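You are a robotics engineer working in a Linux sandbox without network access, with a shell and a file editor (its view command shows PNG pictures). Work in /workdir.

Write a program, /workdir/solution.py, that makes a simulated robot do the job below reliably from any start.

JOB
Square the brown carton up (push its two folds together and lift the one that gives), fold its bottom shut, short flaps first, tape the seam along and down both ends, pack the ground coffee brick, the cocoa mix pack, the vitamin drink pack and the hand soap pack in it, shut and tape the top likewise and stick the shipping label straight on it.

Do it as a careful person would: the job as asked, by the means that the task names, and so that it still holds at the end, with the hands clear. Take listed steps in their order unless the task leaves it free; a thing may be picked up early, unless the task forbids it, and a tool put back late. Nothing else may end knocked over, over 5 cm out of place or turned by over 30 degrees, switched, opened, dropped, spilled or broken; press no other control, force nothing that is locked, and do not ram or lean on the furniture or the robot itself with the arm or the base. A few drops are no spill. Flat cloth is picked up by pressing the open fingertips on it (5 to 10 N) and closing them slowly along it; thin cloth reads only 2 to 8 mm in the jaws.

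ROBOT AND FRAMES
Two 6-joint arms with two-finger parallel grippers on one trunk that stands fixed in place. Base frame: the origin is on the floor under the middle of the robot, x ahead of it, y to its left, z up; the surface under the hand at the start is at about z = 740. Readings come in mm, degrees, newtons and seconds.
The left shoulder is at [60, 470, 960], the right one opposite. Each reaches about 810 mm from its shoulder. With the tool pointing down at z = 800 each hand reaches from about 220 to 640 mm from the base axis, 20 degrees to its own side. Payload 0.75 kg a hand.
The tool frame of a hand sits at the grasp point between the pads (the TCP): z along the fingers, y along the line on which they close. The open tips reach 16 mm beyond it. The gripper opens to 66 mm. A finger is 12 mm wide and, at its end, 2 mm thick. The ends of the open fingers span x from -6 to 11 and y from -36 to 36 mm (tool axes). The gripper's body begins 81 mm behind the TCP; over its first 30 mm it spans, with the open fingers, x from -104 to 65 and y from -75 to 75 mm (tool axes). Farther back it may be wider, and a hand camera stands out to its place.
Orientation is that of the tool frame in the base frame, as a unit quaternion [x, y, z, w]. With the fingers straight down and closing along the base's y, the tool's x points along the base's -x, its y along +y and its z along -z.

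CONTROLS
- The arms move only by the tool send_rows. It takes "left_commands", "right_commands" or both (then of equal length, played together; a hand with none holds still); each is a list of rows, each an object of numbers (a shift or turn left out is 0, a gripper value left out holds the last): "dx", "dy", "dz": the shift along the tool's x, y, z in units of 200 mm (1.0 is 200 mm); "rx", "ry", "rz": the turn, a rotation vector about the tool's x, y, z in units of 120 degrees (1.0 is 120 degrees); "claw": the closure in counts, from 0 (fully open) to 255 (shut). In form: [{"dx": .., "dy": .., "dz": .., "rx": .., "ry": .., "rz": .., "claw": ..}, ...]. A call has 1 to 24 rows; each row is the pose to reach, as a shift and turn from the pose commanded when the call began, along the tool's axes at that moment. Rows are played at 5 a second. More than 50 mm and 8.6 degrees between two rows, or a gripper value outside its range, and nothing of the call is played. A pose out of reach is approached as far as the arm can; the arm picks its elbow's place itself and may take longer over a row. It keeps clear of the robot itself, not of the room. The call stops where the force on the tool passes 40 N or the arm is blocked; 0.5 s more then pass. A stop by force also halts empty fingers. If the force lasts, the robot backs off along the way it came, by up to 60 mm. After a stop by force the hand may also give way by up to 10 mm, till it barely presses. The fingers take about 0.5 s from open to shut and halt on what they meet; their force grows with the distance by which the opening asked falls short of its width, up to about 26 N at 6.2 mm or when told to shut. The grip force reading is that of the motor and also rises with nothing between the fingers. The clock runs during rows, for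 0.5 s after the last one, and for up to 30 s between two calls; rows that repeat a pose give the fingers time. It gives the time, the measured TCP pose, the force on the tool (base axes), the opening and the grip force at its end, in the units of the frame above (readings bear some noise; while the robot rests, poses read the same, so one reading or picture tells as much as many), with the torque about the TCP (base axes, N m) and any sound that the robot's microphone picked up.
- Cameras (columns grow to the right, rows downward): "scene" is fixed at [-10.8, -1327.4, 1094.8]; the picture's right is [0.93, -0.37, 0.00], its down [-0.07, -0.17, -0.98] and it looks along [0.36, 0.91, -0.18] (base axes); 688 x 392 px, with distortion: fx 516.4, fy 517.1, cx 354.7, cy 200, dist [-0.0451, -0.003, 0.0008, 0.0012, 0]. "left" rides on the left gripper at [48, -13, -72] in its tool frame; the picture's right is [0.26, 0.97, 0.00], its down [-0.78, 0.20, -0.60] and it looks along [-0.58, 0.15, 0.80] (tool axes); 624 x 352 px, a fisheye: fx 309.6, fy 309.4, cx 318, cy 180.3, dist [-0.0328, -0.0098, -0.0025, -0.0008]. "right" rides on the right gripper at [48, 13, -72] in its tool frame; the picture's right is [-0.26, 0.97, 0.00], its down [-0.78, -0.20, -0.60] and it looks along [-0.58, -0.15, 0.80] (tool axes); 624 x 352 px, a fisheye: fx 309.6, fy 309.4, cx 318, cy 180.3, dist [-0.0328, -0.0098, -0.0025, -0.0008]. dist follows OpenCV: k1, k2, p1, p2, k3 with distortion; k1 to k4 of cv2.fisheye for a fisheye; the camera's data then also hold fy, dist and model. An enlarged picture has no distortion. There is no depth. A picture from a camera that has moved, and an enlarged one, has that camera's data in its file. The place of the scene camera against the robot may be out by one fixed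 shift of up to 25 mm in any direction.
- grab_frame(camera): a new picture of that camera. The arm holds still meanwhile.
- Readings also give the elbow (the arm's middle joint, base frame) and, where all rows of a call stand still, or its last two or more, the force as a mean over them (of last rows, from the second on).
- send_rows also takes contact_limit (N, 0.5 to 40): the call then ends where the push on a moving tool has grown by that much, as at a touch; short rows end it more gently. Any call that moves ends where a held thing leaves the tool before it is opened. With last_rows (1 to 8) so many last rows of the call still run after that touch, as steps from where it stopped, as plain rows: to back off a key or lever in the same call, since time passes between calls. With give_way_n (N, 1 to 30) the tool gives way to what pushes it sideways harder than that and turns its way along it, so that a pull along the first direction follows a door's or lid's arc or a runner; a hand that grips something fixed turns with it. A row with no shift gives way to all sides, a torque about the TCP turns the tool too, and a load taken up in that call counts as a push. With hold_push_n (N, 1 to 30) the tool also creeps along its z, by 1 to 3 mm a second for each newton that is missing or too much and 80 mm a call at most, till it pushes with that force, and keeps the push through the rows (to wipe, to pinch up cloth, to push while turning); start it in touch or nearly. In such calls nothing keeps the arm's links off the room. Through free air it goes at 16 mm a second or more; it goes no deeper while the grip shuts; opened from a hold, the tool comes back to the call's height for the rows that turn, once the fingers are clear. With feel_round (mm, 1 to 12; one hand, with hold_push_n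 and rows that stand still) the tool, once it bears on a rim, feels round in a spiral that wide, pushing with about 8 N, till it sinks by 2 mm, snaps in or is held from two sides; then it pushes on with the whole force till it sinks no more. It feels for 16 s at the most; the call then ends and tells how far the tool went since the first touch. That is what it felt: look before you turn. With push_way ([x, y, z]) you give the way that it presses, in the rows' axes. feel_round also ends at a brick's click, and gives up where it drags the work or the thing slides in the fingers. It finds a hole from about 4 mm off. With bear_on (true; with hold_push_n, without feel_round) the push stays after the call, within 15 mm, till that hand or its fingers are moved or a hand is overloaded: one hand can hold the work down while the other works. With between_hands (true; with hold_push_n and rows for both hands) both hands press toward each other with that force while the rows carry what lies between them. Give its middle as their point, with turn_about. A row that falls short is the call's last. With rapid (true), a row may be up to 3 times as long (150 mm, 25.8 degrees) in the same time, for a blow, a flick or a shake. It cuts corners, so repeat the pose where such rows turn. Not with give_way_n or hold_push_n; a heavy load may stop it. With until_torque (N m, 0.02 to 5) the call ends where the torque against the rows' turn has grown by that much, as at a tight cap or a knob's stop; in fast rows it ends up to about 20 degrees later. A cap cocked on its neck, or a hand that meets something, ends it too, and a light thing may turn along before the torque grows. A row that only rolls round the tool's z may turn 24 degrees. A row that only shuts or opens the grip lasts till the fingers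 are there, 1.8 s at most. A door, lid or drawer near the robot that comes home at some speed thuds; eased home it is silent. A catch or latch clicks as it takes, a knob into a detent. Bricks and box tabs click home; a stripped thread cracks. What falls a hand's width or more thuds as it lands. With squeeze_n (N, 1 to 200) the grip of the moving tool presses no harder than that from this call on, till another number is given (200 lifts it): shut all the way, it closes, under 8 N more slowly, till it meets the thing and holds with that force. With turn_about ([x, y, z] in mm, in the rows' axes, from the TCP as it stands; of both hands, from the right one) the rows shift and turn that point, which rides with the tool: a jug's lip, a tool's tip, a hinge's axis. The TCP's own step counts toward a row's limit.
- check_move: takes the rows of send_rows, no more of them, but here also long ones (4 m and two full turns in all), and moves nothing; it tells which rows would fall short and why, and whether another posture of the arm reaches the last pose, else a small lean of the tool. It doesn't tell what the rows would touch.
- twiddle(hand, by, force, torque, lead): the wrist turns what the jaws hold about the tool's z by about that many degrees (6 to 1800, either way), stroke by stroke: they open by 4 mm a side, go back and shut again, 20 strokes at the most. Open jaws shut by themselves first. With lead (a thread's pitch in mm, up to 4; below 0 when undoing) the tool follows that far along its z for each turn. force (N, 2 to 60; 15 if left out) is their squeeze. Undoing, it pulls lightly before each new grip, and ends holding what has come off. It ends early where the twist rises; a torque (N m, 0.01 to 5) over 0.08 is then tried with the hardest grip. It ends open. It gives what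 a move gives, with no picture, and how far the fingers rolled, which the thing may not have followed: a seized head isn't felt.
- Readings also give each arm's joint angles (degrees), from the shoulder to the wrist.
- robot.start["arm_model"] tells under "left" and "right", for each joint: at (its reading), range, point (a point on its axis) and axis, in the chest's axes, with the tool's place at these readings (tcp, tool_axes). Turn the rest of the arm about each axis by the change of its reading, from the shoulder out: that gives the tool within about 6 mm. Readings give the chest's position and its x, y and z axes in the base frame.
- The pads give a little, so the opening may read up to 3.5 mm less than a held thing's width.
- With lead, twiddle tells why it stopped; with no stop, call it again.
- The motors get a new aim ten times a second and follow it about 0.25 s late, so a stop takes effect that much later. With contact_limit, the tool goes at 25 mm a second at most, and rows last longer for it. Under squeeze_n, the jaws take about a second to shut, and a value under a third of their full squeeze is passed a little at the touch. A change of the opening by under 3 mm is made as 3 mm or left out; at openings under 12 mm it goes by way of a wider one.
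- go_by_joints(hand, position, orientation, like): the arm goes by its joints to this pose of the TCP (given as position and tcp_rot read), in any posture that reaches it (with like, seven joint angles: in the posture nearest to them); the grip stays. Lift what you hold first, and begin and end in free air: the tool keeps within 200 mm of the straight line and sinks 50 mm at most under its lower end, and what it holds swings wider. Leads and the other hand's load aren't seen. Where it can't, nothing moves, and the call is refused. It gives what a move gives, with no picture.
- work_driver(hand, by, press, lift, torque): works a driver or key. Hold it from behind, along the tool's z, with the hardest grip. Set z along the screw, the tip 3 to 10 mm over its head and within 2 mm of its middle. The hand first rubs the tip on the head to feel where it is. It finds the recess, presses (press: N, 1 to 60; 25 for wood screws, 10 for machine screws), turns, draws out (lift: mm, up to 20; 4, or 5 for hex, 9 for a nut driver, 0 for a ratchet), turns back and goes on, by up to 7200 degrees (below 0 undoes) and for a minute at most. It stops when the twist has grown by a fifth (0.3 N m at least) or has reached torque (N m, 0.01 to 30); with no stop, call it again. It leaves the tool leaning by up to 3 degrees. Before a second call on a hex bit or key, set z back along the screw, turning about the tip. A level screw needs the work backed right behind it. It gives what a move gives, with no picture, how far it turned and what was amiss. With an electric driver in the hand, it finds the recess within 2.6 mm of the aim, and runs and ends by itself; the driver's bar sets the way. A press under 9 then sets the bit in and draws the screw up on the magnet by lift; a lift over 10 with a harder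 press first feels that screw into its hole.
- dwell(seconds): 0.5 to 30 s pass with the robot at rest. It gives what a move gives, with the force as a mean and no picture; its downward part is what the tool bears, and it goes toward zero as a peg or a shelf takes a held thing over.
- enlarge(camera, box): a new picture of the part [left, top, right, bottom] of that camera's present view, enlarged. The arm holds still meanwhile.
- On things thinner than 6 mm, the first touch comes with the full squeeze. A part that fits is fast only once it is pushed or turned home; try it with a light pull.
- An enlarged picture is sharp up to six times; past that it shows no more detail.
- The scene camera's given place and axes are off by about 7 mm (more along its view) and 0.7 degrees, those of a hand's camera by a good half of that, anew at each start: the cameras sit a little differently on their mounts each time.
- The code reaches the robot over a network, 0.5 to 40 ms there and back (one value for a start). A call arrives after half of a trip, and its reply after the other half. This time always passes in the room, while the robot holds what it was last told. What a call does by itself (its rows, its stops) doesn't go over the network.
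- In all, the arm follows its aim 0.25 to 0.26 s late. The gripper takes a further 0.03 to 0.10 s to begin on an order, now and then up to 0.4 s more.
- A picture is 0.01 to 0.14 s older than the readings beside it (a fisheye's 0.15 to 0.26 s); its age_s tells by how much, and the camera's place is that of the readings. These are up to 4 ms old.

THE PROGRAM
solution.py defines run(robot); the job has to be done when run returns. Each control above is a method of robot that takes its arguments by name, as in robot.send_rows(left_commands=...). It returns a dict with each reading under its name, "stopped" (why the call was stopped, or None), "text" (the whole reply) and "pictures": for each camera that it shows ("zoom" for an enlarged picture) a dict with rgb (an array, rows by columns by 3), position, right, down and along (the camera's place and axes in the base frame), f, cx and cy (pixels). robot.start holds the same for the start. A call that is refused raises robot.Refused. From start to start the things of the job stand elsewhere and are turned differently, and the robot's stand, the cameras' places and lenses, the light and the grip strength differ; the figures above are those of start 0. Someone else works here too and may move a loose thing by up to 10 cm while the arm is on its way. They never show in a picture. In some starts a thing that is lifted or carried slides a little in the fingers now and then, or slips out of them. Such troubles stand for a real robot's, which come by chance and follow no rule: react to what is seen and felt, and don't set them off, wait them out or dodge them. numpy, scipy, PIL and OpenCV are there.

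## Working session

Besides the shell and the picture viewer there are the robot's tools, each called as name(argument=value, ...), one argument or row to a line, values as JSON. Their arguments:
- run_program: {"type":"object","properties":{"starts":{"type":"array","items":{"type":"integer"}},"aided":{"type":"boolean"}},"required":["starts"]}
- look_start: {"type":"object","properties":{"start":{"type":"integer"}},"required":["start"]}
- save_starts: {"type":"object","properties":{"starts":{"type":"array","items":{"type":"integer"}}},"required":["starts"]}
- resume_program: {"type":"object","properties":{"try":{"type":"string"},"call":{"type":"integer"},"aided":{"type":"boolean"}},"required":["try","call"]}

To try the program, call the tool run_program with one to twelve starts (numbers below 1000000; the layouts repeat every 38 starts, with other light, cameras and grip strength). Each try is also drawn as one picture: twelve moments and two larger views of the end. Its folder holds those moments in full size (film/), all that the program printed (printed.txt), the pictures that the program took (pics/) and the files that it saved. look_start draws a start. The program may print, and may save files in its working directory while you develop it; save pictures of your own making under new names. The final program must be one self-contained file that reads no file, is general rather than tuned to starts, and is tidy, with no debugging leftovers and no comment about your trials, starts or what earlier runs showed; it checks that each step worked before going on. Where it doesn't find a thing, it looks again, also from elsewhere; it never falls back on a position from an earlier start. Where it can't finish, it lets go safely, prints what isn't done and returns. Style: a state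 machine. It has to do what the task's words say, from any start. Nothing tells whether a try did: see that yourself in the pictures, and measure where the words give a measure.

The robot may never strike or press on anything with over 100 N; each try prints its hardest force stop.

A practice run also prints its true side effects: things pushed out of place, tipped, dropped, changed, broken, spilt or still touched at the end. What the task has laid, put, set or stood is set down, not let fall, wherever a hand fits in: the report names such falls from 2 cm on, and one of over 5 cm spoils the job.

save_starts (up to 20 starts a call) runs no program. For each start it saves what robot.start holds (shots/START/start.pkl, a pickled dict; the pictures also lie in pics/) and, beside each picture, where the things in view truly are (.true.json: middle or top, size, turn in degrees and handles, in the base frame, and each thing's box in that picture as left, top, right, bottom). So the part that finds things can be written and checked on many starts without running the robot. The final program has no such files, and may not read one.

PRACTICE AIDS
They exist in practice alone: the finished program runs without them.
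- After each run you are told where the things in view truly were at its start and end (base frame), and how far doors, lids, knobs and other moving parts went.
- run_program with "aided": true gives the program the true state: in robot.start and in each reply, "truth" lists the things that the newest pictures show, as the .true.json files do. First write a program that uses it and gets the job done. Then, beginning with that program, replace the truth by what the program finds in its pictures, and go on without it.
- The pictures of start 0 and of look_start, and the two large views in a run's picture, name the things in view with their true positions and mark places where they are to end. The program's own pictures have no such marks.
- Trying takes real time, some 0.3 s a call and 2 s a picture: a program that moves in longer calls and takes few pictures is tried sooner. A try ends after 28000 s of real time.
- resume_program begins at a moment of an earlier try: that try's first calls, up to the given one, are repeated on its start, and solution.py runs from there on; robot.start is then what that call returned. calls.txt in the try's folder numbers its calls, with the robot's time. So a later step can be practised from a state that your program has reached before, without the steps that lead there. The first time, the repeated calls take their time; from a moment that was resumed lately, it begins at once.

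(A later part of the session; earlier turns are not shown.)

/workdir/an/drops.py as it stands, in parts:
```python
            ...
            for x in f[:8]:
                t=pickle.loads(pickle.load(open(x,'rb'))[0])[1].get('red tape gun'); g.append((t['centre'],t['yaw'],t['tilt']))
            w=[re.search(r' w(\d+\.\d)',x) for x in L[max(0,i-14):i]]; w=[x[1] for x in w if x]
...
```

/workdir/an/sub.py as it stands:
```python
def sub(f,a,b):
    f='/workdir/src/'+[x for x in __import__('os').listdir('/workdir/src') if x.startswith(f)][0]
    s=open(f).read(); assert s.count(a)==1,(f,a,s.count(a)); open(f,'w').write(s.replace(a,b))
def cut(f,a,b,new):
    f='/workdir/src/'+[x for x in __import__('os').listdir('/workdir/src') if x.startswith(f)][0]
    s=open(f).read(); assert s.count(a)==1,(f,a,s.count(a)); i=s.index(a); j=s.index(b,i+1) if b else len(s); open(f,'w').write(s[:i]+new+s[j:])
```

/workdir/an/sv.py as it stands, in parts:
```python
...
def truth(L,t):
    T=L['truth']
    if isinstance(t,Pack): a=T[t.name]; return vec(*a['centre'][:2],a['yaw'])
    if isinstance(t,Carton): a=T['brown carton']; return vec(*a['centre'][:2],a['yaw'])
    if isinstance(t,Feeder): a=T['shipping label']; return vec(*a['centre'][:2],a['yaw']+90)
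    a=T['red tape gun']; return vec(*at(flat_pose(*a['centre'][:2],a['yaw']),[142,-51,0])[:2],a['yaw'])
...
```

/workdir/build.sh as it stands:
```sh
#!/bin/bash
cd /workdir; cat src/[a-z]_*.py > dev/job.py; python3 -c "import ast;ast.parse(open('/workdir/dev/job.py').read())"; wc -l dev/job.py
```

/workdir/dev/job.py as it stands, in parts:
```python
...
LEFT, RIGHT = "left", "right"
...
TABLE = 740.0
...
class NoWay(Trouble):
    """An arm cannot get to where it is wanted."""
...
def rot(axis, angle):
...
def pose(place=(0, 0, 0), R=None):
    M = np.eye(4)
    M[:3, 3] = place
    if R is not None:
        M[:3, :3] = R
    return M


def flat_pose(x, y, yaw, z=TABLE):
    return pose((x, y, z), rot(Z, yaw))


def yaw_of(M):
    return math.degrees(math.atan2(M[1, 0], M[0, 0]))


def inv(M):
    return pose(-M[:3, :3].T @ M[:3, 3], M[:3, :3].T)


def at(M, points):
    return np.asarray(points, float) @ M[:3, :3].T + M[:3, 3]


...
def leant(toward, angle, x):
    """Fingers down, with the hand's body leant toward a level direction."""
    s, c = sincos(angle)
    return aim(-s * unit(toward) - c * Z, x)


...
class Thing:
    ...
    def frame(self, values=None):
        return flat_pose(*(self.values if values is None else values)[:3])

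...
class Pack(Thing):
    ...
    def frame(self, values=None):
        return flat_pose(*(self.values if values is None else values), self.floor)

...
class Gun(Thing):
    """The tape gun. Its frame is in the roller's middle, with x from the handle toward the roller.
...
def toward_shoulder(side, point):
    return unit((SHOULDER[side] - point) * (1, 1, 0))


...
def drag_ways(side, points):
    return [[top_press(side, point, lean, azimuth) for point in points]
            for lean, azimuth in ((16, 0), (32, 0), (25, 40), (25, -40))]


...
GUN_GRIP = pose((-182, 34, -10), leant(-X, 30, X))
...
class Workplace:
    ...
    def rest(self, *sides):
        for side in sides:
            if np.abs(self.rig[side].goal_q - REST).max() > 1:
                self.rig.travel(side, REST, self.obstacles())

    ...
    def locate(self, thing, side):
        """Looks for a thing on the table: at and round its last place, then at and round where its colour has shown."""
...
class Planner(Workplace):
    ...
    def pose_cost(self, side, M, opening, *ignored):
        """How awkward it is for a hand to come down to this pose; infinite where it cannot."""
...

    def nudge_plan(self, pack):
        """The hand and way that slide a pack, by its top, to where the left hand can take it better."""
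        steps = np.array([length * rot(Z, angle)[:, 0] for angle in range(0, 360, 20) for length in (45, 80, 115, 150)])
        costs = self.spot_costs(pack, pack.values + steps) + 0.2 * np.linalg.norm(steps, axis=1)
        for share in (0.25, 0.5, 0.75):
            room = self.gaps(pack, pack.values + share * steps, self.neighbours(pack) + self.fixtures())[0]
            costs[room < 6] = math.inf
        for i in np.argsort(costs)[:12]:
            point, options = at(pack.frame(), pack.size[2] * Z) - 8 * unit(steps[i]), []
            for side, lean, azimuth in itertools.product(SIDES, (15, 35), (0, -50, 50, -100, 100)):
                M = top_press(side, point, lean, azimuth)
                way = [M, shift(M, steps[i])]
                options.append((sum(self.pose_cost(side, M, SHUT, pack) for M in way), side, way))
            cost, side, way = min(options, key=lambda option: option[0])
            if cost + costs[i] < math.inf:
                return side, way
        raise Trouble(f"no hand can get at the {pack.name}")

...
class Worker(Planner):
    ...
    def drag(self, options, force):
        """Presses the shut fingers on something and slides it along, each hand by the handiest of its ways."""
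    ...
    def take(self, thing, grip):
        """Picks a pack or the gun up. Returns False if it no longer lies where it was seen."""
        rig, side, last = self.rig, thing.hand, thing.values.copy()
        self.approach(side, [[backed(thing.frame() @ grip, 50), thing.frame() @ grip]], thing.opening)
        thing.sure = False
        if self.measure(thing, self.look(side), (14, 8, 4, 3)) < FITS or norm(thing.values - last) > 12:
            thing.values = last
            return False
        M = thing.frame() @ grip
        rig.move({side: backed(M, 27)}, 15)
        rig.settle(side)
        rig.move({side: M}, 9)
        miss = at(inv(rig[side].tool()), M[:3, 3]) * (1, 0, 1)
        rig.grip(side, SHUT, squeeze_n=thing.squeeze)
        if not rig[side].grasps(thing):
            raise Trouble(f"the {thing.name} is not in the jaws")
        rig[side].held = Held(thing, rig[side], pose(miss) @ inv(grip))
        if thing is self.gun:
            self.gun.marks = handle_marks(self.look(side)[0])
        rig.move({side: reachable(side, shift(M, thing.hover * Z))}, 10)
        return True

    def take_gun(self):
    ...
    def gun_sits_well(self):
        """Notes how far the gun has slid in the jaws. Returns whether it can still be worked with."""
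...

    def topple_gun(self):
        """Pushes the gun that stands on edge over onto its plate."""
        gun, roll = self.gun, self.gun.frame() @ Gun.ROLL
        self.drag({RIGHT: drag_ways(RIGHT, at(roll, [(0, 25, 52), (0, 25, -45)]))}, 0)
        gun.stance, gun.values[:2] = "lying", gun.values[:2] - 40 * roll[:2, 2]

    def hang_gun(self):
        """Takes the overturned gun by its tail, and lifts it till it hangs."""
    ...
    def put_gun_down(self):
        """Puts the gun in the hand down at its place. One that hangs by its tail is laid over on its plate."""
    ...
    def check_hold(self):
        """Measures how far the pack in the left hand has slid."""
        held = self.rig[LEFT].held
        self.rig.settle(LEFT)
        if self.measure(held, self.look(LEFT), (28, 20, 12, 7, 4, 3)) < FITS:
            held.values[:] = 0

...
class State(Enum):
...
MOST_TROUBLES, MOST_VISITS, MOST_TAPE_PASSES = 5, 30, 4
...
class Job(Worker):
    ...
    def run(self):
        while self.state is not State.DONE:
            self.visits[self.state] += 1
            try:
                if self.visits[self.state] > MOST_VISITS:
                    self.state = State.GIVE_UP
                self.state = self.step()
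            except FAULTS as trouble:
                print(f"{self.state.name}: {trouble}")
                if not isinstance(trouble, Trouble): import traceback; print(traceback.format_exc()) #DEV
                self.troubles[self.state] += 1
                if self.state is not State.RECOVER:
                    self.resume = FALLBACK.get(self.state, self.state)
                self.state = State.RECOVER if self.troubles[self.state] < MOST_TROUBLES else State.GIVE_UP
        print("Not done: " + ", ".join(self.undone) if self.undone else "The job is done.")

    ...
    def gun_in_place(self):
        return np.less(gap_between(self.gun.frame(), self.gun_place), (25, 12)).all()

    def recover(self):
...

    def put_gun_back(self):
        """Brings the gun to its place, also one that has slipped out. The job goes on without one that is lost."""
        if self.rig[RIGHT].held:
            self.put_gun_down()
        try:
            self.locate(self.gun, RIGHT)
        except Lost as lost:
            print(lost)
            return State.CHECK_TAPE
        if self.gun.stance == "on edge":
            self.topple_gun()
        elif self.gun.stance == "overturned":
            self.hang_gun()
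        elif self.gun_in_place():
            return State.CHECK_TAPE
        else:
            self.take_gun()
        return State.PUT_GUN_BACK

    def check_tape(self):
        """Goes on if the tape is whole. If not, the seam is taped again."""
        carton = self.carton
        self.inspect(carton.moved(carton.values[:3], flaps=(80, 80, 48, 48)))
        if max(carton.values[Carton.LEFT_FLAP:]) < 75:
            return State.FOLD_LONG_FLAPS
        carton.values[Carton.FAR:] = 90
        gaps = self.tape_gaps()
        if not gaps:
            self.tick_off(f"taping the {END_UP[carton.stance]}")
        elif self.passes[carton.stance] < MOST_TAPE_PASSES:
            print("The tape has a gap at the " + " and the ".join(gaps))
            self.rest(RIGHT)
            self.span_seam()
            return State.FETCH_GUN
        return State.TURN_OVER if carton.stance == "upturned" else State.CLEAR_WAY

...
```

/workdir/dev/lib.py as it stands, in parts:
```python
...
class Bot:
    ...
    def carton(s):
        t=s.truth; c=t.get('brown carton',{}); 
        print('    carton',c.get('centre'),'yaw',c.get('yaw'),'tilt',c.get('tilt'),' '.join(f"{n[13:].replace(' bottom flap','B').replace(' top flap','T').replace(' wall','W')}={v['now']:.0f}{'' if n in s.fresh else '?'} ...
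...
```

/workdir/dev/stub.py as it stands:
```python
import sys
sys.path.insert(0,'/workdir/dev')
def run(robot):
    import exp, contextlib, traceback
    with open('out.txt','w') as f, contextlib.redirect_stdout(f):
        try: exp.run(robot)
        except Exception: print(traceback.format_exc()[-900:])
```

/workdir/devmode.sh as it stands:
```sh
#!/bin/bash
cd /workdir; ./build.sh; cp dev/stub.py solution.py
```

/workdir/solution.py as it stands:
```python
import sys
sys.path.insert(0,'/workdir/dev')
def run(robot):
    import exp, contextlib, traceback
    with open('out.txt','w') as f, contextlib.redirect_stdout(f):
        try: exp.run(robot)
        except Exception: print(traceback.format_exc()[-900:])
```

```bash
cd /workdir && cp -r src old/src_1610 && python3 - <<'EOF'
import sys; sys.path.insert(0,'an')
from sub import *
sub('g','''    def nudge_plan(self, pack):''','''    def carrying_grip(self):
        """A grip by which the fallen gun can be taken as it lies, and put down at its place."""
        takes = []
        for rank, (facing, lean) in enumerate(((1, 30), (1, 12), (-1, 0), (1, -5), (-1, -12))):
            grip = pose(GUN_GRIP[:3, 3], leant(-X, lean, facing * X))
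            costs = [self.pose_cost(RIGHT, M @ grip, Gun.opening, self.gun) for M in (self.gun.frame(), self.gun_place)]
            takes.append((sum(costs) + 60 * rank, grip))
        cost, grip = min(takes, key=lambda take: take[0])
        if cost == math.inf:
            raise NoWay("the tape gun cannot be taken as it lies")
        return grip

    def nudge_plan(self, pack):''')
sub('h','''    def topple_gun(self):''','''    def retrieve_gun(self):
        """Takes the fallen gun up, or brings it into a position in which it can be taken."""
        try:
            if self.gun.stance == "on edge":
                self.topple_gun()
            elif self.gun.stance == "overturned":
                self.hang_gun()
            else:
                self.take(self.gun, self.carrying_grip())
                self.gun.marks = None
        except NoWay:
            if self.rig[RIGHT].held:
                raise
            self.hook_gun()

    def hook_gun(self):
        """Puts the shut fingers behind the gun's handle, and draws it nearer."""
        gun = self.gun
        handle, across = np.r_[at(gun.frame(), (-215, 34, 0))[:2], TABLE + 14], rot(Z, gun.values[2]) @ Y
        nearer = across * np.sign(across @ toward_shoulder(RIGHT, handle))
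        self.drag({RIGHT: drag_ways(RIGHT, [handle - 50 * nearer, handle + 35 * nearer])}, 0)
        gun.values[:2] += 30 * nearer[:2]

    def topple_gun(self):''')
sub('h','''        if thing is self.gun:
            self.gun_sits_well()
        else:
            self.check_hold()
''','''        if thing is not self.gun:
            self.check_hold()
        elif self.gun.marks:
            self.gun_sits_well()
''')
cut('i','    def put_gun_back(self):','    def check_tape(self):','''    def put_gun_back(self):
        """Brings the gun to its place, also one that has slipped out. The job goes on without one that is lost."""
        if self.rig[RIGHT].held:
            self.put_gun_down()
        try:
            self.locate(self.gun, RIGHT)
        except Lost as lost:
            print(lost)
            return State.CHECK_TAPE
        if self.gun_in_place() or self.troubles[self.state] == MOST_TROUBLES - 1:
            return State.CHECK_TAPE
        self.retrieve_gun()
        return State.PUT_GUN_BACK

''')
sub('i','''        print("Not done: "''','''        if self.passes and not (self.gun.sure and self.gun_in_place()):
            self.undone.append("putting the tape gun back")
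        print("Not done: "''')
EOF
./devmode.sh; cat dev/exp.py | head -60; cat > dev/trial.py <<'EOF'
from exp import *
def patch(Dev):
    def make_room(s):
        home=s.gun_place; g=s.gun; T=lambda:s.rig.robot.truth['red tape gun']
        def bring(place):
            s.gun_place=place
            for _ in range(6):
                try:
                    st=s.put_gun_back()
                except Trouble as e:
                    print('TROUBLE',e); s.recover(); continue
                h=s.rig[RIGHT].held
                if h: print('  grip', np.round(inv(h.taken)[:3,[0,2]].T,2).tolist())
                if st is State.CHECK_TAPE: break
            print('BROUGHT',np.round(place[:2,3]),round(yaw_of(place)),'->',g.values.round(),T()['centre'],T()['yaw'],T()['tilt'],flush=True)
        def odd(x,y,yaw): return flat_pose(x,y,yaw,TABLE+29)@pose((142,-51,0))
        s.rest(LEFT); s.rest(RIGHT)
        k=int(abs(s.carton.values[0]))%2
        print('carton',s.carton.values[:3])
        bring(odd(572,-598,114)); bring(home)
        bring(odd(470,-640,175)); bring(home)
        bring(odd(540,-620,-80))
        for _ in range(2):
            s.hook_gun(); print('HOOKED',g.values.round(),T()['centre'],T()['yaw'],T()['tilt']); s.locate(g,RIGHT)
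        bring(home)
        raise SystemError
    Dev.make_room=make_room
EOF
```

```text
3006 dev/job.py
"""Practice harness round job.Job: checkpoints, logs of the views, comparison with the truth."""
import pickle, time, os, glob, importlib
import job
from job import *
np.set_printoptions(precision=1,suppress=True,linewidth=190)
class Spy:
    def __init__(s,robot,n=0,truth=None):
        s.robot=robot; s.n=n; s.start=robot.start; s.Refused=robot.Refused; s.truth=truth or {}; s.fresh=set(); s.pics={}; s.clock=robot.start.get('clock',0); s.note(robot.start)
    def note(s,r):
        if 'truth' in r:
            for t in r['truth']: s.truth[t['name']]=t
            s.fresh={t['name'] for t in r['truth']}
        s.clock=r.get('clock',s.clock)
    def __getattr__(s,name):
        def f(**kw):
            s.n+=1; r=getattr(s.robot,name)(**kw); s.note(r); s.pics.update(r.get('pictures') or {})
            for l in r['text'].split('\n'):
                if l.startswith(('stopped','heard')) or 'out of reach' in l or 'itself' in l: print(f'   ! {s.n} {l[:130]}')
            return r
        return f
def snapshot(j):
    spy=j.rig.robot; j.rig.robot=None; b=pickle.dumps((j,spy.truth)); j.rig.robot=spy; return b
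def run(robot):
    import dev
    dev.run(robot)
```

run_program(
  starts=[117,124],
  aided=true,
)

```text
start 117: the program ran to its end; ended at 411 s after 229 calls; force stops 0; side effects: none; picture: runs/138_start117/film.png
truly, at the start (base frame, mm): brown carton middle [420.0, -185.0, 742.0], turned -90.0 degrees; ground coffee brick middle [315.0, 70.0, 760.0], turned 140.0 degrees; brown carton inside top [375.0, -185.0, 818.0], turned -90.0 degrees; cocoa mix pack middle [320.0, 167.0, 758.0], turned -4.0 degrees; vitamin drink pack middle [447.0, -21.0, 755.0], turned -7.0 degrees; hand soap pack middle [457.0, 192.0, 755.0], turned -129.0 degrees; shipping label middle [545.0, 50.0, 815.0], turned -90.0 degrees; brown carton back wall middle [420.0, -335.0, 751.0], turned to 178.0 degrees (shut 90.0, open 0.0); brown carton back bottom flap middle [331.0, -335.0, 751.0], turned to 0.0 degrees (shut 90.0, open 0.0); brown carton back top flap middle [509.0, -335.0, 751.0], turned to 0.0 degrees (shut 90.0, open 0.0); brown carton left wall middle [420.0, -150.0, 748.0], turned to 2.0 degrees (shut 90.0, open 0.0); brown carton right bottom flap middle [335.0, -370.0, 744.0], turned to -0.0 degrees (shut 90.0, open 0.0); brown carton front bottom flap middle [331.0, -185.0, 742.0], turned to 0.0 degrees (shut 90.0, open 0.0); brown carton front top flap middle [509.0, -185.0, 742.0], turned to 0.0 degrees (shut 90.0, open 0.0); brown carton left bottom flap middle [335.0, -150.0, 748.0], turned to 0.0 degrees (shut 90.0, open 0.0); brown carton left top flap middle [505.0, -150.0, 748.0], turned to 0.0 degrees (shut 90.0, open 0.0)
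truly, at the end (base frame, mm): brown carton middle [420.0, -185.0, 742.0], turned -90.0 degrees; ground coffee brick middle [315.0, 70.0, 760.0], turned 140.0 degrees; brown carton inside top [375.0, -185.0, 818.0], turned -90.0 degrees; cocoa mix pack middle [320.0, 167.0, 758.0], turned -4.0 degrees; vitamin drink pack middle [447.0, -21.0, 755.0], turned -7.0 degrees; hand soap pack middle [457.0, 192.0, 755.0], turned -129.0 degrees; shipping label middle [545.0, 50.0, 815.0], turned -90.0 degrees; red tape gun middle [442.0, -576.0, 769.0], turned 9.0 degrees; brown carton right wall middle [420.0, -370.0, 744.0], turned to 2.0 degrees (shut 90.0, open 0.0); brown carton right bottom flap middle [335.0, -370.0, 744.0], turned to -0.0 degrees (shut 90.0, open 0.0); brown carton right top flap middle [505.0, -370.0, 744.0], turned to -0.0 degrees (shut 90.0, open 0.0); brown carton back wall middle [420.0, -335.0, 751.0], turned to 178.0 degrees (shut 90.0, open 0.0); brown carton back bottom flap middle [331.0, -335.0, 751.0], turned to 0.0 degrees (shut 90.0, open 0.0); brown carton back top flap middle [509.0, -335.0, 751.0], turned to 0.0 degrees (shut 90.0, open 0.0); brown carton front bottom flap middle [331.0, -185.0, 742.0], turned to 0.0 degrees (shut 90.0, open 0.0); brown carton front top flap middle [509.0, -185.0, 742.0], turned to 0.0 degrees (shut 90.0, open 0.0)
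truly, parts that move: brown carton back wall turns from 90 (shut) to 0 (open) degrees: 178 at the start, 178 to 178 on the way, 178 at the end; brown carton back bottom flap turns from 90 (shut) to 0 (open) degrees: 0 at the start, 0 to 0 on the way, 0 at the end; brown carton back top flap turns from 90 (shut) to 0 (open) degrees: 0 at the start, 0 to 0 on the way, 0 at the end; brown carton left wall turns from 90 (shut) to 0 (open) degrees: 2 at the start, 2 to 2 on the way, 2 at the end; brown carton right bottom flap turns from 90 (shut) to 0 (open) degrees: -0 at the start, -0 to -0 on the way, -0 at the end; brown carton front bottom flap turns from 90 (shut) to 0 (open) degrees: 0 at the start, 0 to 0 on the way, 0 at the end; brown carton front top flap turns from 90 (shut) to 0 (open) degrees: 0 at the start, 0 to 0 on the way, 0 at the end; brown carton left bottom flap turns from 90 (shut) to 0 (open) degrees: 0 at the start, 0 to 0 on the way, 0 at the end

start 124: the program ran to its end; ended at 421 s after 255 calls; force stops 0; side effects: none; picture: runs/138_start124/film.png
truly, at the start (base frame, mm): ground coffee brick middle [343.0, -38.0, 760.0], turned 64.0 degrees; brown carton inside top [457.0, -205.0, 818.0], turned -92.0 degrees; cocoa mix pack middle [369.0, 133.0, 758.0], turned -84.0 degrees; vitamin drink pack middle [469.0, 3.0, 755.0], turned 89.0 degrees; hand soap pack middle [564.0, 131.0, 755.0], turned 123.0 degrees; shipping label middle [563.0, -11.0, 815.0], turned -85.0 degrees; brown carton front bottom flap middle [412.0, -204.0, 742.0], turned to 0.0 degrees (shut 90.0, open 0.0); brown carton left bottom flap middle [417.0, -169.0, 748.0], turned to 0.0 degrees (shut 90.0, open 0.0); brown carton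 back bottom flap middle [407.0, -354.0, 751.0], turned to 0.0 degrees (shut 90.0, open 0.0); brown carton left wall middle [502.0, -172.0, 748.0], turned to 2.0 degrees (shut 90.0, open 0.0); brown carton right bottom flap middle [410.0, -389.0, 744.0], turned to -0.0 degrees (shut 90.0, open 0.0); brown carton back wall middle [496.0, -357.0, 751.0], turned to 178.0 degrees (shut 90.0, open 0.0); brown carton left top flap middle [587.0, -174.0, 748.0], turned to 0.0 degrees (shut 90.0, open 0.0); brown carton front top flap middle [590.0, -210.0, 742.0], turned to 0.0 degrees (shut 90.0, open 0.0); brown carton back top flap middle [585.0, -360.0, 751.0], turned to 0.0 degrees (shut 90.0, open 0.0); label feeder middle [589.0, -9.0, 777.0], turned -85.0 degrees
truly, at the end (base frame, mm): brown carton middle [501.0, -206.0, 742.0], turned -92.0 degrees; ground coffee brick middle [343.0, -38.0, 760.0], turned 64.0 degrees; brown carton inside top [456.0, -204.0, 818.0], turned -92.0 degrees; cocoa mix pack middle [369.0, 133.0, 758.0], turned -84.0 degrees; vitamin drink pack middle [469.0, 3.0, 755.0], turned 89.0 degrees; hand soap pack middle [564.0, 131.0, 755.0], turned 123.0 degrees; shipping label middle [563.0, -11.0, 815.0], turned -85.0 degrees; red tape gun middle [458.0, -587.0, 769.0], turned 29.0 degrees; brown carton right bottom flap middle [410.0, -388.0, 744.0], turned to 0.0 degrees (shut 90.0, open 0.0); brown carton right wall middle [495.0, -391.0, 744.0], turned to 2.0 degrees (shut 90.0, open 0.0); brown carton back bottom flap middle [407.0, -353.0, 751.0], turned to 0.0 degrees (shut 90.0, open 0.0); brown carton back wall middle [496.0, -356.0, 751.0], turned to 178.0 degrees (shut 90.0, open 0.0); brown carton right top flap middle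 [580.0, -394.0, 744.0], turned to 0.1 degrees (shut 90.0, open 0.0); brown carton back top flap middle [585.0, -359.0, 751.0], turned to 0.0 degrees (shut 90.0, open 0.0); brown carton front bottom flap middle [412.0, -203.0, 742.0], turned to -0.0 degrees (shut 90.0, open 0.0); carton leaflet middle [810.0, -383.0, 873.0], turned -104.0 degrees
truly, parts that move: brown carton front bottom flap turns from 90 (shut) to 0 (open) degrees: 0 at the start, 0 to 0 on the way, -0 at the end; brown carton left bottom flap turns from 90 (shut) to 0 (open) degrees: 0 at the start, 0 to 0 on the way, 0 at the end; brown carton back bottom flap turns from 90 (shut) to 0 (open) degrees: 0 at the start, 0 to 0 on the way, 0 at the end; brown carton left wall turns from 90 (shut) to 0 (open) degrees: 2 at the start, 2 to 2 on the way, 2 at the end; brown carton right bottom flap turns from 90 (shut) to 0 (open) degrees: -0 at the start, -0 to -0 on the way, 0 at the end; brown carton back wall turns from 90 (shut) to 0 (open) degrees: 178 at the start, 178 to 178 on the way, 178 at the end; brown carton left top flap turns from 90 (shut) to 0 (open) degrees: 0 at the start, 0 to 0 on the way, 0 at the end; brown carton front top flap turns from 90 (shut) to 0 (open) degrees: 0 at the start, 0 to 0 on the way, 0 at the end
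```

```bash
cd /workdir && for s in 117 124; do echo == $s; grep -v 'see tape g [0-9]' runs/138_start$s/out.txt | cut -c1-170; done
```

```text
== 117
0 t=0 LOOK_ROUND
40 t=88 MAKE_ROOM
carton [ 419.3 -187.1  -90. ]
  grip [[1.0, 0.0, -0.09], [-0.09, 0.0, -1.0]]
BROUGHT [ 561. -448.] 114 -> [ 559. -448.  113.] [570.0, -595.0, 769.0] 113.0 0
  grip [[1.0, 0.0, -0.09], [-0.09, 0.0, -1.0]]
BROUGHT [ 588. -603.] 10 -> [ 584. -606.    6.] [439.0, -567.0, 769.0] 6.0 0
  grip [[0.98, 0.0, 0.21], [0.21, 0.0, -0.98]]
BROUGHT [ 333. -577.] 175 -> [ 335. -577.  174.] [468.0, -639.0, 769.0] 174.0 0
  grip [[0.98, 0.0, 0.21], [0.21, 0.0, -0.98]]
   ! 130 heard: thud
   ! 130 stopped in row 4 (right hand): the held thing left the tool; the commanded pose is now the measured one
TROUBLE stopped in row 4 (right hand): the held thing left the tool; the commanded pose is now the measured one
  grip [[-0.36, 0.0, -0.93], [0.93, 0.0, -0.36]]
BROUGHT [ 588. -603.] 10 -> [ 594. -604.   10.] [447.0, -577.0, 769.0] 10.0 0
  grip [[0.87, 0.0, 0.5], [0.5, 0.0, -0.87]]
BROUGHT [ 514. -769.] -80 -> [ 515. -768.  280.] [540.0, -619.0, 769.0] -80.0 0
HOOKED [ 485. -773.  280.] [507.0, -623.0, 769.0] -59.0 0
HOOKED [ 511. -786.  301.] [479.0, -637.0, 769.0] -40.0 0
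  grip [[0.87, 0.0, 0.5], [0.5, 0.0, -0.87]]
BROUGHT [ 588. -603.] 10 -> [ 591. -605.    9.] [442.0, -576.0, 769.0] 9.0 0
== 124
0 t=0 LOOK_ROUND
41 t=86 MAKE_ROOM
carton [ 500.5 -209.7  -92.3]
  grip [[-1.0, 0.0, 0.0], [0.0, 0.0, -1.0]]
BROUGHT [ 561. -448.] 114 -> [ 555. -448.  115.] [570.0, -594.0, 772.0] 115.0 8
  69 see tape g BAD 31/76 [545,-440,116] by [-10,8,2] err[-12,4,1]
  75 see tape g BAD 31/73 [544,-440,116] by [-10,8,2] err[-12,3,1]
  81 see tape g BAD 33/76 [545,-440,116] by [-9,9,1] err[-11,4,1]
  87 see tape g BAD 29/76 [544,-440,116] by [-10,8,2] err[-12,3,1]
  93 see tape g BAD 35/78 [544,-439,116] by [-10,9,2] err[-12,4,1]
  99 see tape g BAD 34/77 [545,-440,116] by [-10,9,2] err[-12,4,1]
BROUGHT [ 601. -567.] 28 -> [ 555. -449.  115.] [570.0, -594.0, 772.0] 115.0 8
  106 see tape g BAD 35/92 [557,-449,114] by [2,-1,0] err[1,-5,-1]
  112 see tape g BAD 36/88 [556,-449,114] by [8,-2,-2] err[0,-5,-1]
  118 see tape g BAD 36/88 [557,-449,114] by [8,-1,-2] err[0,-5,-1]
  124 see tape g BAD 36/90 [556,-449,114] by [7,-1,-2] err[0,-5,-1]
  130 see tape g BAD 34/90 [556,-449,114] by [7,-1,-2] err[0,-5,-1]
  136 see tape g BAD 35/90 [556,-449,114] by [8,-2,-2] err[0,-5,-1]
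BROUGHT [ 333. -577.] 175 -> [ 549. -447.  116.] [570.0, -594.0, 772.0] 115.0 8
  142 see tape g BAD 25/88 [556,-449,113] by [8,-1,-3] err[0,-5,-2]
  148 see tape g BAD 35/91 [556,-449,114] by [8,-1,-2] err[0,-5,-1]
  154 see tape g BAD 36/89 [556,-449,114] by [7,-2,-2] err[0,-5,-1]
  160 see tape g BAD 35/90 [556,-449,114] by [7,-1,-2] err[0,-5,-1]
  166 see tape g BAD 33/88 [556,-449,114] by [7,-1,-2] err[0,-5,-1]
  172 see tape g BAD 35/89 [556,-449,114] by [8,-1,-2] err[0,-5,-1]
BROUGHT [ 601. -567.] 28 -> [ 549. -448.  116.] [570.0, -594.0, 772.0] 115.0 8
TROUBLE the tape gun is not in the jaws
  grip [[-1.0, 0.0, 0.0], [0.0, 0.0, -1.0]]
BROUGHT [ 514. -769.] -80 -> [ 517. -765.  281.] [544.0, -615.0, 769.0] -79.0 0
HOOKED [ 488. -770.  281.] [502.0, -618.0, 769.0] -57.0 0
HOOKED [ 507. -784.  303.] [460.0, -640.0, 769.0] -35.0 0
  grip [[0.87, 0.0, 0.5], [0.5, 0.0, -0.87]]
BROUGHT [ 601. -567.] 28 -> [ 603. -563.   29.] [458.0, -587.0, 769.0] 29.0 0
```

```bash
cd /workdir && cat dev/cfg.py && wc -l src/*.py && grep -n "def retrieve_gun" -A 75 src/h_skills.py
```

```text
STOP=(); TRACE=('TAPE_SEAM',); HELP=False; START=3; PICS=None; FINE=0
   296 src/a_geometry.py
   288 src/b_things.py
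   334 src/c_rig.py
   466 src/d_sight.py
   218 src/e_ways.py
   224 src/f_job.py
   264 src/g_plan.py
   557 src/h_skills.py
   359 src/i_job.py
  3006 total
94:    def retrieve_gun(self):
95-        """Takes the fallen gun up, or brings it into a position in which it can be taken."""
96-        try:
97-            if self.gun.stance == "on edge":
98-                self.topple_gun()
99-            elif self.gun.stance == "overturned":
100-                self.hang_gun()
101-            else:
102-                self.take(self.gun, self.carrying_grip())
103-                self.gun.marks = None
104-        except NoWay:
105-            if self.rig[RIGHT].held:
106-                raise
107-            self.hook_gun()
108-
109-    def hook_gun(self):
110-        """Puts the shut fingers behind the gun's handle, and draws it nearer."""
111-        gun = self.gun
112-        handle, across = np.r_[at(gun.frame(), (-215, 34, 0))[:2], TABLE + 14], rot(Z, gun.values[2]) @ Y
113-        nearer = across * np.sign(across @ toward_shoulder(RIGHT, handle))
114-        self.drag({RIGHT: drag_ways(RIGHT, [handle - 50 * nearer, handle + 35 * nearer])}, 0)
115-        gun.values[:2] += 30 * nearer[:2]
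116-
117-    def topple_gun(self):
118-        """Pushes the gun that stands on edge over onto its plate."""
119-        gun, roll = self.gun, self.gun.frame() @ Gun.ROLL
120-        self.drag({RIGHT: drag_ways(RIGHT, at(roll, [(0, 25, 52), (0, 25, -45)]))}, 0)
121-        gun.stance, gun.values[:2] = "lying", gun.values[:2] - 40 * roll[:2, 2]
122-
123-    def hang_gun(self):
124-        """Takes the overturned gun by its tail, and lifts it till it hangs."""
125-        rig, gun, arm = self.rig, self.gun, self.rig[RIGHT]
126-        facings = [facing for facing in (1, -1) if arm.posture_for(laying_way(self.gun_place, -facing))]
127-        way = self.approach(RIGHT, [hanging_way(gun.frame(), facing, lean, last) for facing in facings
128-                                    for lean in (30, 10, -15) for last in (30, 0, -30)], gun.opening)
129-        rig.move({RIGHT: backed(way[1], 27)}, 15)
130-        rig.settle(RIGHT)
131-        rig.move({RIGHT: way[1]}, 9)
132-        rig.grip(RIGHT, SHUT, squeeze_n=gun.squeeze)
133-        if not arm.grasps(gun):
134-            raise Trouble("the tape gun is not in the jaws")
135-        hanging = pose(way[2][:3, 3], rot(np.cross(Z, gun.frame()[:3, 0]), 85) @ gun.frame()[:3, :3]) @ pose(-TAIL)
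136-        arm.held = Held(gun, arm, inv(way[2]) @ hanging)
137-        rig.move({RIGHT: way[2]}, 10)
138-
139-    def put_gun_down(self):
140-        """Puts the gun in the hand down at its place. One that hangs by its tail is laid over on its plate."""
141-        rig, gun, held = self.rig, self.gun, self.rig[RIGHT].held
142-        if gun.stance == "lying":
143-            held.values[3:] = 0
144-            return self.set_down(gun, self.gun_place)
145-        facing = np.sign((held.taken @ GUN_GRIP)[1, 1])
146-        way = self.approach(RIGHT, [laying_way(self.gun_place, facing)], step=24)
147-        rig.move({RIGHT: way[1:3]}, 16, 4)
148-        rig.move({RIGHT: way[3:]}, 10)
149-        gun.stance, held.taken = "lying", inv(way[-1]) @ self.gun_place
150-        held.release()
151-        rig.grip(RIGHT, gun.opening, 3, squeeze_n=FULL_SQUEEZE)
152-        self.withdraw([RIGHT], 50, 0)
153-
154-    def check_hold(self):
155-        """Measures how far the pack in the left hand has slid."""
156-        held = self.rig[LEFT].held
157-        self.rig.settle(LEFT)
158-        if self.measure(held, self.look(LEFT), (28, 20, 12, 7, 4, 3)) < FITS:
159-            held.values[:] = 0
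160-
161-    def set_down(self, thing, M):
162-        """Lowers a thing in the hand till its frame is at M, and lets go of it."""
163-        rig, side = self.rig, thing.hand
164-        held = rig[side].held
165-        self.approach(side, [[reachable(side, shift(held.hand_for(M), thing.hover * Z)), held.hand_for(M)]], step=28)
166-        if thing is not self.gun:
167-            self.check_hold()
168-        elif self.gun.marks:
169-            self.gun_sits_well()
```

```bash
cd /workdir && cat src/i_job.py
```

```text
# ---------------------------------------------------------------------------------------------
# The state machine
# ---------------------------------------------------------------------------------------------

class State(Enum):
    LOOK_ROUND = auto()
    MAKE_ROOM = auto()
    SLIDE_CARTON = auto()
    SQUARE_UP = auto()
    CHECK_SQUARE = auto()
    STAND_UP = auto()
    SPREAD_FLAPS = auto()
    FOLD_SHORT_FLAPS = auto()
    FOLD_LONG_FLAPS = auto()
    FETCH_GUN = auto()
    TAPE_SEAM = auto()
    PUT_GUN_BACK = auto()
    CHECK_TAPE = auto()
    TURN_OVER = auto()
    CHECK_TURN = auto()
    CHECK_PACKS = auto()
    FETCH_PACK = auto()
    STOW_PACK = auto()
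    CLEAR_WAY = auto()
    FETCH_LABEL = auto()
    STICK_LABEL = auto()
    PRESS_LABEL = auto()
    RECOVER = auto()
    GIVE_UP = auto()
    DONE = auto()


# Where the job is taken up again after trouble, if not in the state that had it.
FALLBACK = {State.SQUARE_UP: State.CHECK_SQUARE, State.STAND_UP: State.CHECK_SQUARE,
            State.FOLD_LONG_FLAPS: State.FOLD_SHORT_FLAPS, State.FETCH_GUN: State.PUT_GUN_BACK,
            State.TAPE_SEAM: State.PUT_GUN_BACK, State.TURN_OVER: State.CHECK_TURN,
            State.FETCH_PACK: State.CHECK_PACKS, State.STOW_PACK: State.CHECK_PACKS, State.FETCH_LABEL: State.CLEAR_WAY}
FAULTS = Trouble, ValueError, LookupError, ArithmeticError
MOST_TROUBLES, MOST_VISITS, MOST_TAPE_PASSES = 5, 30, 4
END_UP = {"upturned": "bottom", "upright": "top"}


class Job(Worker):
    """Each state has a method of its name, which returns the next state."""

    def __init__(self, robot):
        super().__init__(robot)
        self.state = self.resume = State.LOOK_ROUND
        self.visits, self.troubles, self.passes = Counter(), Counter(), Counter()
        self.undone = ["squaring the carton up", "taping the bottom",
                       *(f"packing the {pack.name}" for pack in self.packs), "taping the top", "sticking the label on"]

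    def run(self):
        while self.state is not State.DONE:
            self.visits[self.state] += 1
            try:
                if self.visits[self.state] > MOST_VISITS:
                    self.state = State.GIVE_UP
                self.state = self.step()
            except FAULTS as trouble:
                print(f"{self.state.name}: {trouble}")
                if not isinstance(trouble, Trouble): import traceback; print(traceback.format_exc()) #DEV
                self.troubles[self.state] += 1
                if self.state is not State.RECOVER:
                    self.resume = FALLBACK.get(self.state, self.state)
                self.state = State.RECOVER if self.troubles[self.state] < MOST_TROUBLES else State.GIVE_UP
        if self.passes and not (self.gun.sure and self.gun_in_place()):
            self.undone.append("putting the tape gun back")
        print("Not done: " + ", ".join(self.undone) if self.undone else "The job is done.")

    def step(self):
        return getattr(self, self.state.name.lower())()

    def tick_off(self, task):
        self.undone = [other_task for other_task in self.undone if other_task != task]

    def note_gun_place(self):
        """The gun is to go back to where it lies now, in line with the jaws that take it."""
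        self.gun_place = self.gun.frame() @ self.gun_grip(self.gun.frame()) @ inv(GUN_GRIP)

    def gun_in_place(self):
        return np.less(gap_between(self.gun.frame(), self.gun_place), (25, 12)).all()

    def recover(self):
        for side in (RIGHT, LEFT):
            self.free_hand(side)
        for side in SIDES:
            self.rig.wake(side)
        held = self.rig[LEFT].held
        if held and held.thing in self.packs:
            self.set_down(held.thing, held.thing.frame())
        self.rest(*(side for side in SIDES if not self.rig[side].held))
        return self.resume

    def give_up(self):
        for side in (RIGHT, LEFT):
            with contextlib.suppress(*FAULTS):
                self.free_hand(side)
                held = self.rig[side].held
                if held and held.thing is self.gun:
                    self.put_gun_down()
                elif held and held.thing in self.packs:
                    self.set_down(held.thing, held.thing.frame())
                self.rest(side)
        return State.DONE

    def look_round(self):
        for side in SIDES:
            self.rig.wake(side)
        self.survey()
        self.note_gun_place()
        self.choose_spots()
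        self.rest(RIGHT)
        return State.MAKE_ROOM

    def make_room(self):
        """Parks the packs that lie where the carton is to be worked on."""
        for pack in self.packs:
            if not pack.sure:
                self.locate(pack, LEFT)
        zones = self.work_zones()
        waiting = [pack for pack in self.packs if pack.moves < 1 and clearance(skin(pack.boxes(), 15), zones) < -6]
        if not waiting:
            self.rest(LEFT)
            return State.SLIDE_CARTON
        pack, grip, spot = self.next_to_park(waiting) or (waiting[0], None, None)
        if grip is None:
            self.nudge(pack)
        elif self.take(pack, grip):
            self.set_down(pack, pack.frame(spot))
            pack.moves += 1
        return State.MAKE_ROOM

    def slide_carton(self):
        """Slides the flat carton to the squaring spot: one hand shifts it, two hands turn it."""
        carton = self.carton
        self.locate(carton, RIGHT)
        _, shifted, turned, goal = self.slide_plan()
        turn, far = wrap(turned.values[2] - carton.values[2]), norm(shifted.middle() - carton.middle()) > 30
        if abs(turn) < 1 and norm(goal.middle() - carton.middle()) < 12:
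            return State.SQUARE_UP
        if abs(turn) < 1 or far:
            stages, points = [carton, shifted, goal if abs(turn) < 1 else shifted], {RIGHT: vec(10, 0, 8)}
        else:
            angles = np.linspace(0, np.clip(turn, -65, 65), 6)[1:]
            stages = [carton] + [carton.centred(shifted.middle(), carton.values[2] + angle) for angle in angles]
            points = turning_points(carton, stages[-1])
        self.drag({side: drag_ways(side, [at(stage.frame(), point) for stage in stages])
                   for side, point in points.items()}, 8)
        carton.values = stages[-1].values
        self.rest(LEFT)
        return State.SLIDE_CARTON

    def square_up(self):
        carton = self.carton
        wall = 2 if carton.stance == "flat" else carton.values[Carton.WALL]
        self.meet_folds(wall, (0, -1, 1)[(self.visits[self.state] - 1) % 3])
        self.push_open(wall)
        self.lean_over()
        return State.CHECK_SQUARE

    def check_square(self):
        carton = self.carton
        spot = carton.values[:3] if carton.lies() else self.squaring_spot
        self.inspect(*(carton.moved(spot, stance, wall, [0] * 4)
                       for stance, wall in (("tube", 84), ("tube", 55), ("tube", 28), ("flat", 2))))
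        if carton.stance == "flat":
            return State.SLIDE_CARTON
        if carton.lies() and carton.values[Carton.WALL] < 68:
            return State.SQUARE_UP
        self.tick_off("squaring the carton up")
        return State.STAND_UP if carton.lies() else State.SPREAD_FLAPS

    def stand_up(self):
        self.quarter_turn()
        return State.CHECK_SQUARE

    def spread_flaps(self):
        """Draws the standing carton to where it is to be packed or shut, and spreads its long flaps."""
        self.inspect()
        packing = self.carton.stance == "upright" and not all(pack.packed() for pack in self.packs)
        self.spread_at(self.packing_spot if packing else self.closing_spot)
        self.rest(LEFT)
        return State.CHECK_PACKS if packing else State.FOLD_SHORT_FLAPS

    def fold_short_flaps(self):
        carton = self.carton
        self.inspect(*(carton.moved(carton.values[:3], flaps=(70, 70, *long_flaps))
                       for long_flaps in ((-32, -32), (-32, 48), (48, 48)) if carton.values[Carton.RIGHT_FLAP] > 0))
        raised = [flap for flap in (Carton.FAR, Carton.NEAR) if carton.values[flap] < 50]
        displaced = norm(carton.values[:2] - self.closing_spot[:2]) > 30 or abs(carton.values[Carton.WALL] - 90) > 8
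        long_angles = carton.values[Carton.LEFT_FLAP:]
        if displaced and min(long_angles) < 0 or raised and max(long_angles) > 0:
            return State.SPREAD_FLAPS
        if not raised:
            return State.FOLD_LONG_FLAPS
        self.fold_short(raised[0])
        return State.FOLD_SHORT_FLAPS

    def fold_long_flaps(self):
        carton = self.carton
        self.rest(RIGHT)
        shorts_free = carton.values[Carton.LEFT_FLAP] < 20
        if shorts_free:
            self.hold_shorts()
        self.fold_long(RIGHT)
        if shorts_free:
            self.withdraw([LEFT], 90, 15)
        self.fold_long(LEFT)
        self.leave_flap(LEFT)
        carton.values[Carton.LEFT_FLAP] = 50
        self.span_seam()
        self.leave_flap(RIGHT)
        return State.FETCH_GUN

    def fetch_gun(self):
        self.inspect()
        self.locate(self.gun, RIGHT)
        if self.gun.stance != "lying":
            return State.PUT_GUN_BACK
        if not self.gun_in_place():
            self.note_gun_place()
        self.take_gun()
        if self.rig[RIGHT].held and not self.gun_sits_well():
            self.set_down(self.gun, self.gun_place)
        return State.TAPE_SEAM if self.rig[RIGHT].held else State.FETCH_GUN

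    def tape_seam(self):
        self.passes[self.carton.stance] += 1
        self.tape_far_end()
        self.tape_near_end()
        self.rest(LEFT)
        return State.PUT_GUN_BACK

    def put_gun_back(self):
        """Brings the gun to its place, also one that has slipped out. The job goes on without one that is lost."""
        if self.rig[RIGHT].held:
            self.put_gun_down()
        try:
            self.locate(self.gun, RIGHT)
        except Lost as lost:
            print(lost)
            return State.CHECK_TAPE
        if self.gun_in_place() or self.troubles[self.state] == MOST_TROUBLES - 1:
            return State.CHECK_TAPE
        self.retrieve_gun()
        return State.PUT_GUN_BACK

    def check_tape(self):
        """Goes on if the tape is whole. If not, the seam is taped again."""
        carton = self.carton
        self.inspect(carton.moved(carton.values[:3], flaps=(80, 80, 48, 48)))
        if max(carton.values[Carton.LEFT_FLAP:]) < 75:
            return State.FOLD_LONG_FLAPS
        carton.values[Carton.FAR:] = 90
        gaps = self.tape_gaps()
        if not gaps:
            self.tick_off(f"taping the {END_UP[carton.stance]}")
        elif self.passes[carton.stance] < MOST_TAPE_PASSES:
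            print("The tape has a gap at the " + " and the ".join(gaps))
            self.rest(RIGHT)
            self.span_seam()
            return State.FETCH_GUN
        return State.TURN_OVER if carton.stance == "upturned" else State.CLEAR_WAY

    def turn_over(self):
        self.half_turn()
        self.rest(LEFT)
        return State.CHECK_TURN

    def check_turn(self):
        carton = self.carton
        self.inspect(*(carton.moved(carton.values[:3], stance, flaps=[angle] * 4)
                       for stance, angle in (("upright", 0), ("upturned", 90)) if stance != carton.stance))
        return State.SPREAD_FLAPS if carton.stance == "upright" else State.TURN_OVER

    def check_packs(self):
        self.inspect()
        self.look_inside()
        self.rest(RIGHT)
        for pack in self.packs:
            if pack.packed():
                self.tick_off(f"packing the {pack.name}")
        displaced = norm(self.carton.values[:2] - self.packing_spot[:2]) > 35
        return State.SPREAD_FLAPS if displaced or all(pack.packed() for pack in self.packs) else State.FETCH_PACK

    def fetch_pack(self):
        pack = next(pack for pack in self.packs if not pack.packed())
        if not pack.sure:
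            self.locate(pack, LEFT)
        grip = self.packing_grip(pack)
        if grip is None:
            self.nudge(pack)
            self.rest(LEFT)
            return State.CHECK_PACKS
        return State.STOW_PACK if self.take(pack, grip) else State.FETCH_PACK

    def stow_pack(self):
        self.inspect()
        self.rest(RIGHT)
        self.stow(self.rig[LEFT].held.thing)
        self.rest(LEFT)
        return State.CHECK_PACKS

    def clear_way(self):
        """Draws the carton aside if it stands in the left hand's way to the label."""
        carton = self.carton
        self.inspect()
        self.rest(RIGHT)
        self.locate(self.feeder, LEFT)
        spot = self.labelling_spot()
        if norm(spot - carton.values[:3]) < 1 or self.visits[self.state] > 3:
            return State.FETCH_LABEL
        self.rest(LEFT)
        way = [top_press(RIGHT, at(stage.mouth(), 2 * Z), 10) for stage in (carton, carton.moved(spot))]
        self.drag({RIGHT: [way]}, 12)
        carton.values[:3] = spot
        return State.CLEAR_WAY

    def fetch_label(self):
        self.peel_label()
        return State.STICK_LABEL

    def stick_label(self):
        arm = self.rig[LEFT]
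        if not arm.held:
            return State.PRESS_LABEL
        self.approach(LEFT, [sticking_way(self.carton, inv(arm.held.taken))], step=24)
        self.rig.settle(LEFT)
        for height in (230, 300):
            self.gaze(RIGHT, arm.held.landmarks(), [vec(x, y, height) for x in (0, 50, 100) for y in (-40, -90)])
            arm.held.values[:] = 0
            if self.measure(arm.held, self.look(RIGHT), (20, 12, 7, 4, 3)) > FITS:
                self.lay_label()
                self.rest(LEFT)
                return State.PRESS_LABEL
        arm.held, self.feeder.has_label = None, True
        self.rest(LEFT)
        return State.CLEAR_WAY

    def press_label(self):
        """Presses the label on all over, and checks that it lies straight."""
        carton = self.carton
        self.dab_label([(along, across) for along in (38, 0, -38) for across in (-20, 20)], 8)
        self.withdraw([RIGHT], 0, 40)
        self.inspect()
        label = Label(carton.label_place())
        self.gaze(RIGHT, label.landmarks(), [vec(x, y, 260) for x in (0, -50, 50) for y in (-40, -90)])
        found = self.measure(label, self.look(RIGHT), (20, 12, 7, 4, 3)) > FITS
        if found and np.less(gap_between(label.frame(), carton.label_place()), (15, 5)).all():
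            self.tick_off("sticking the label on")
        self.rest(RIGHT)
        return State.DONE


def run(robot):
    Job(robot).run()
```

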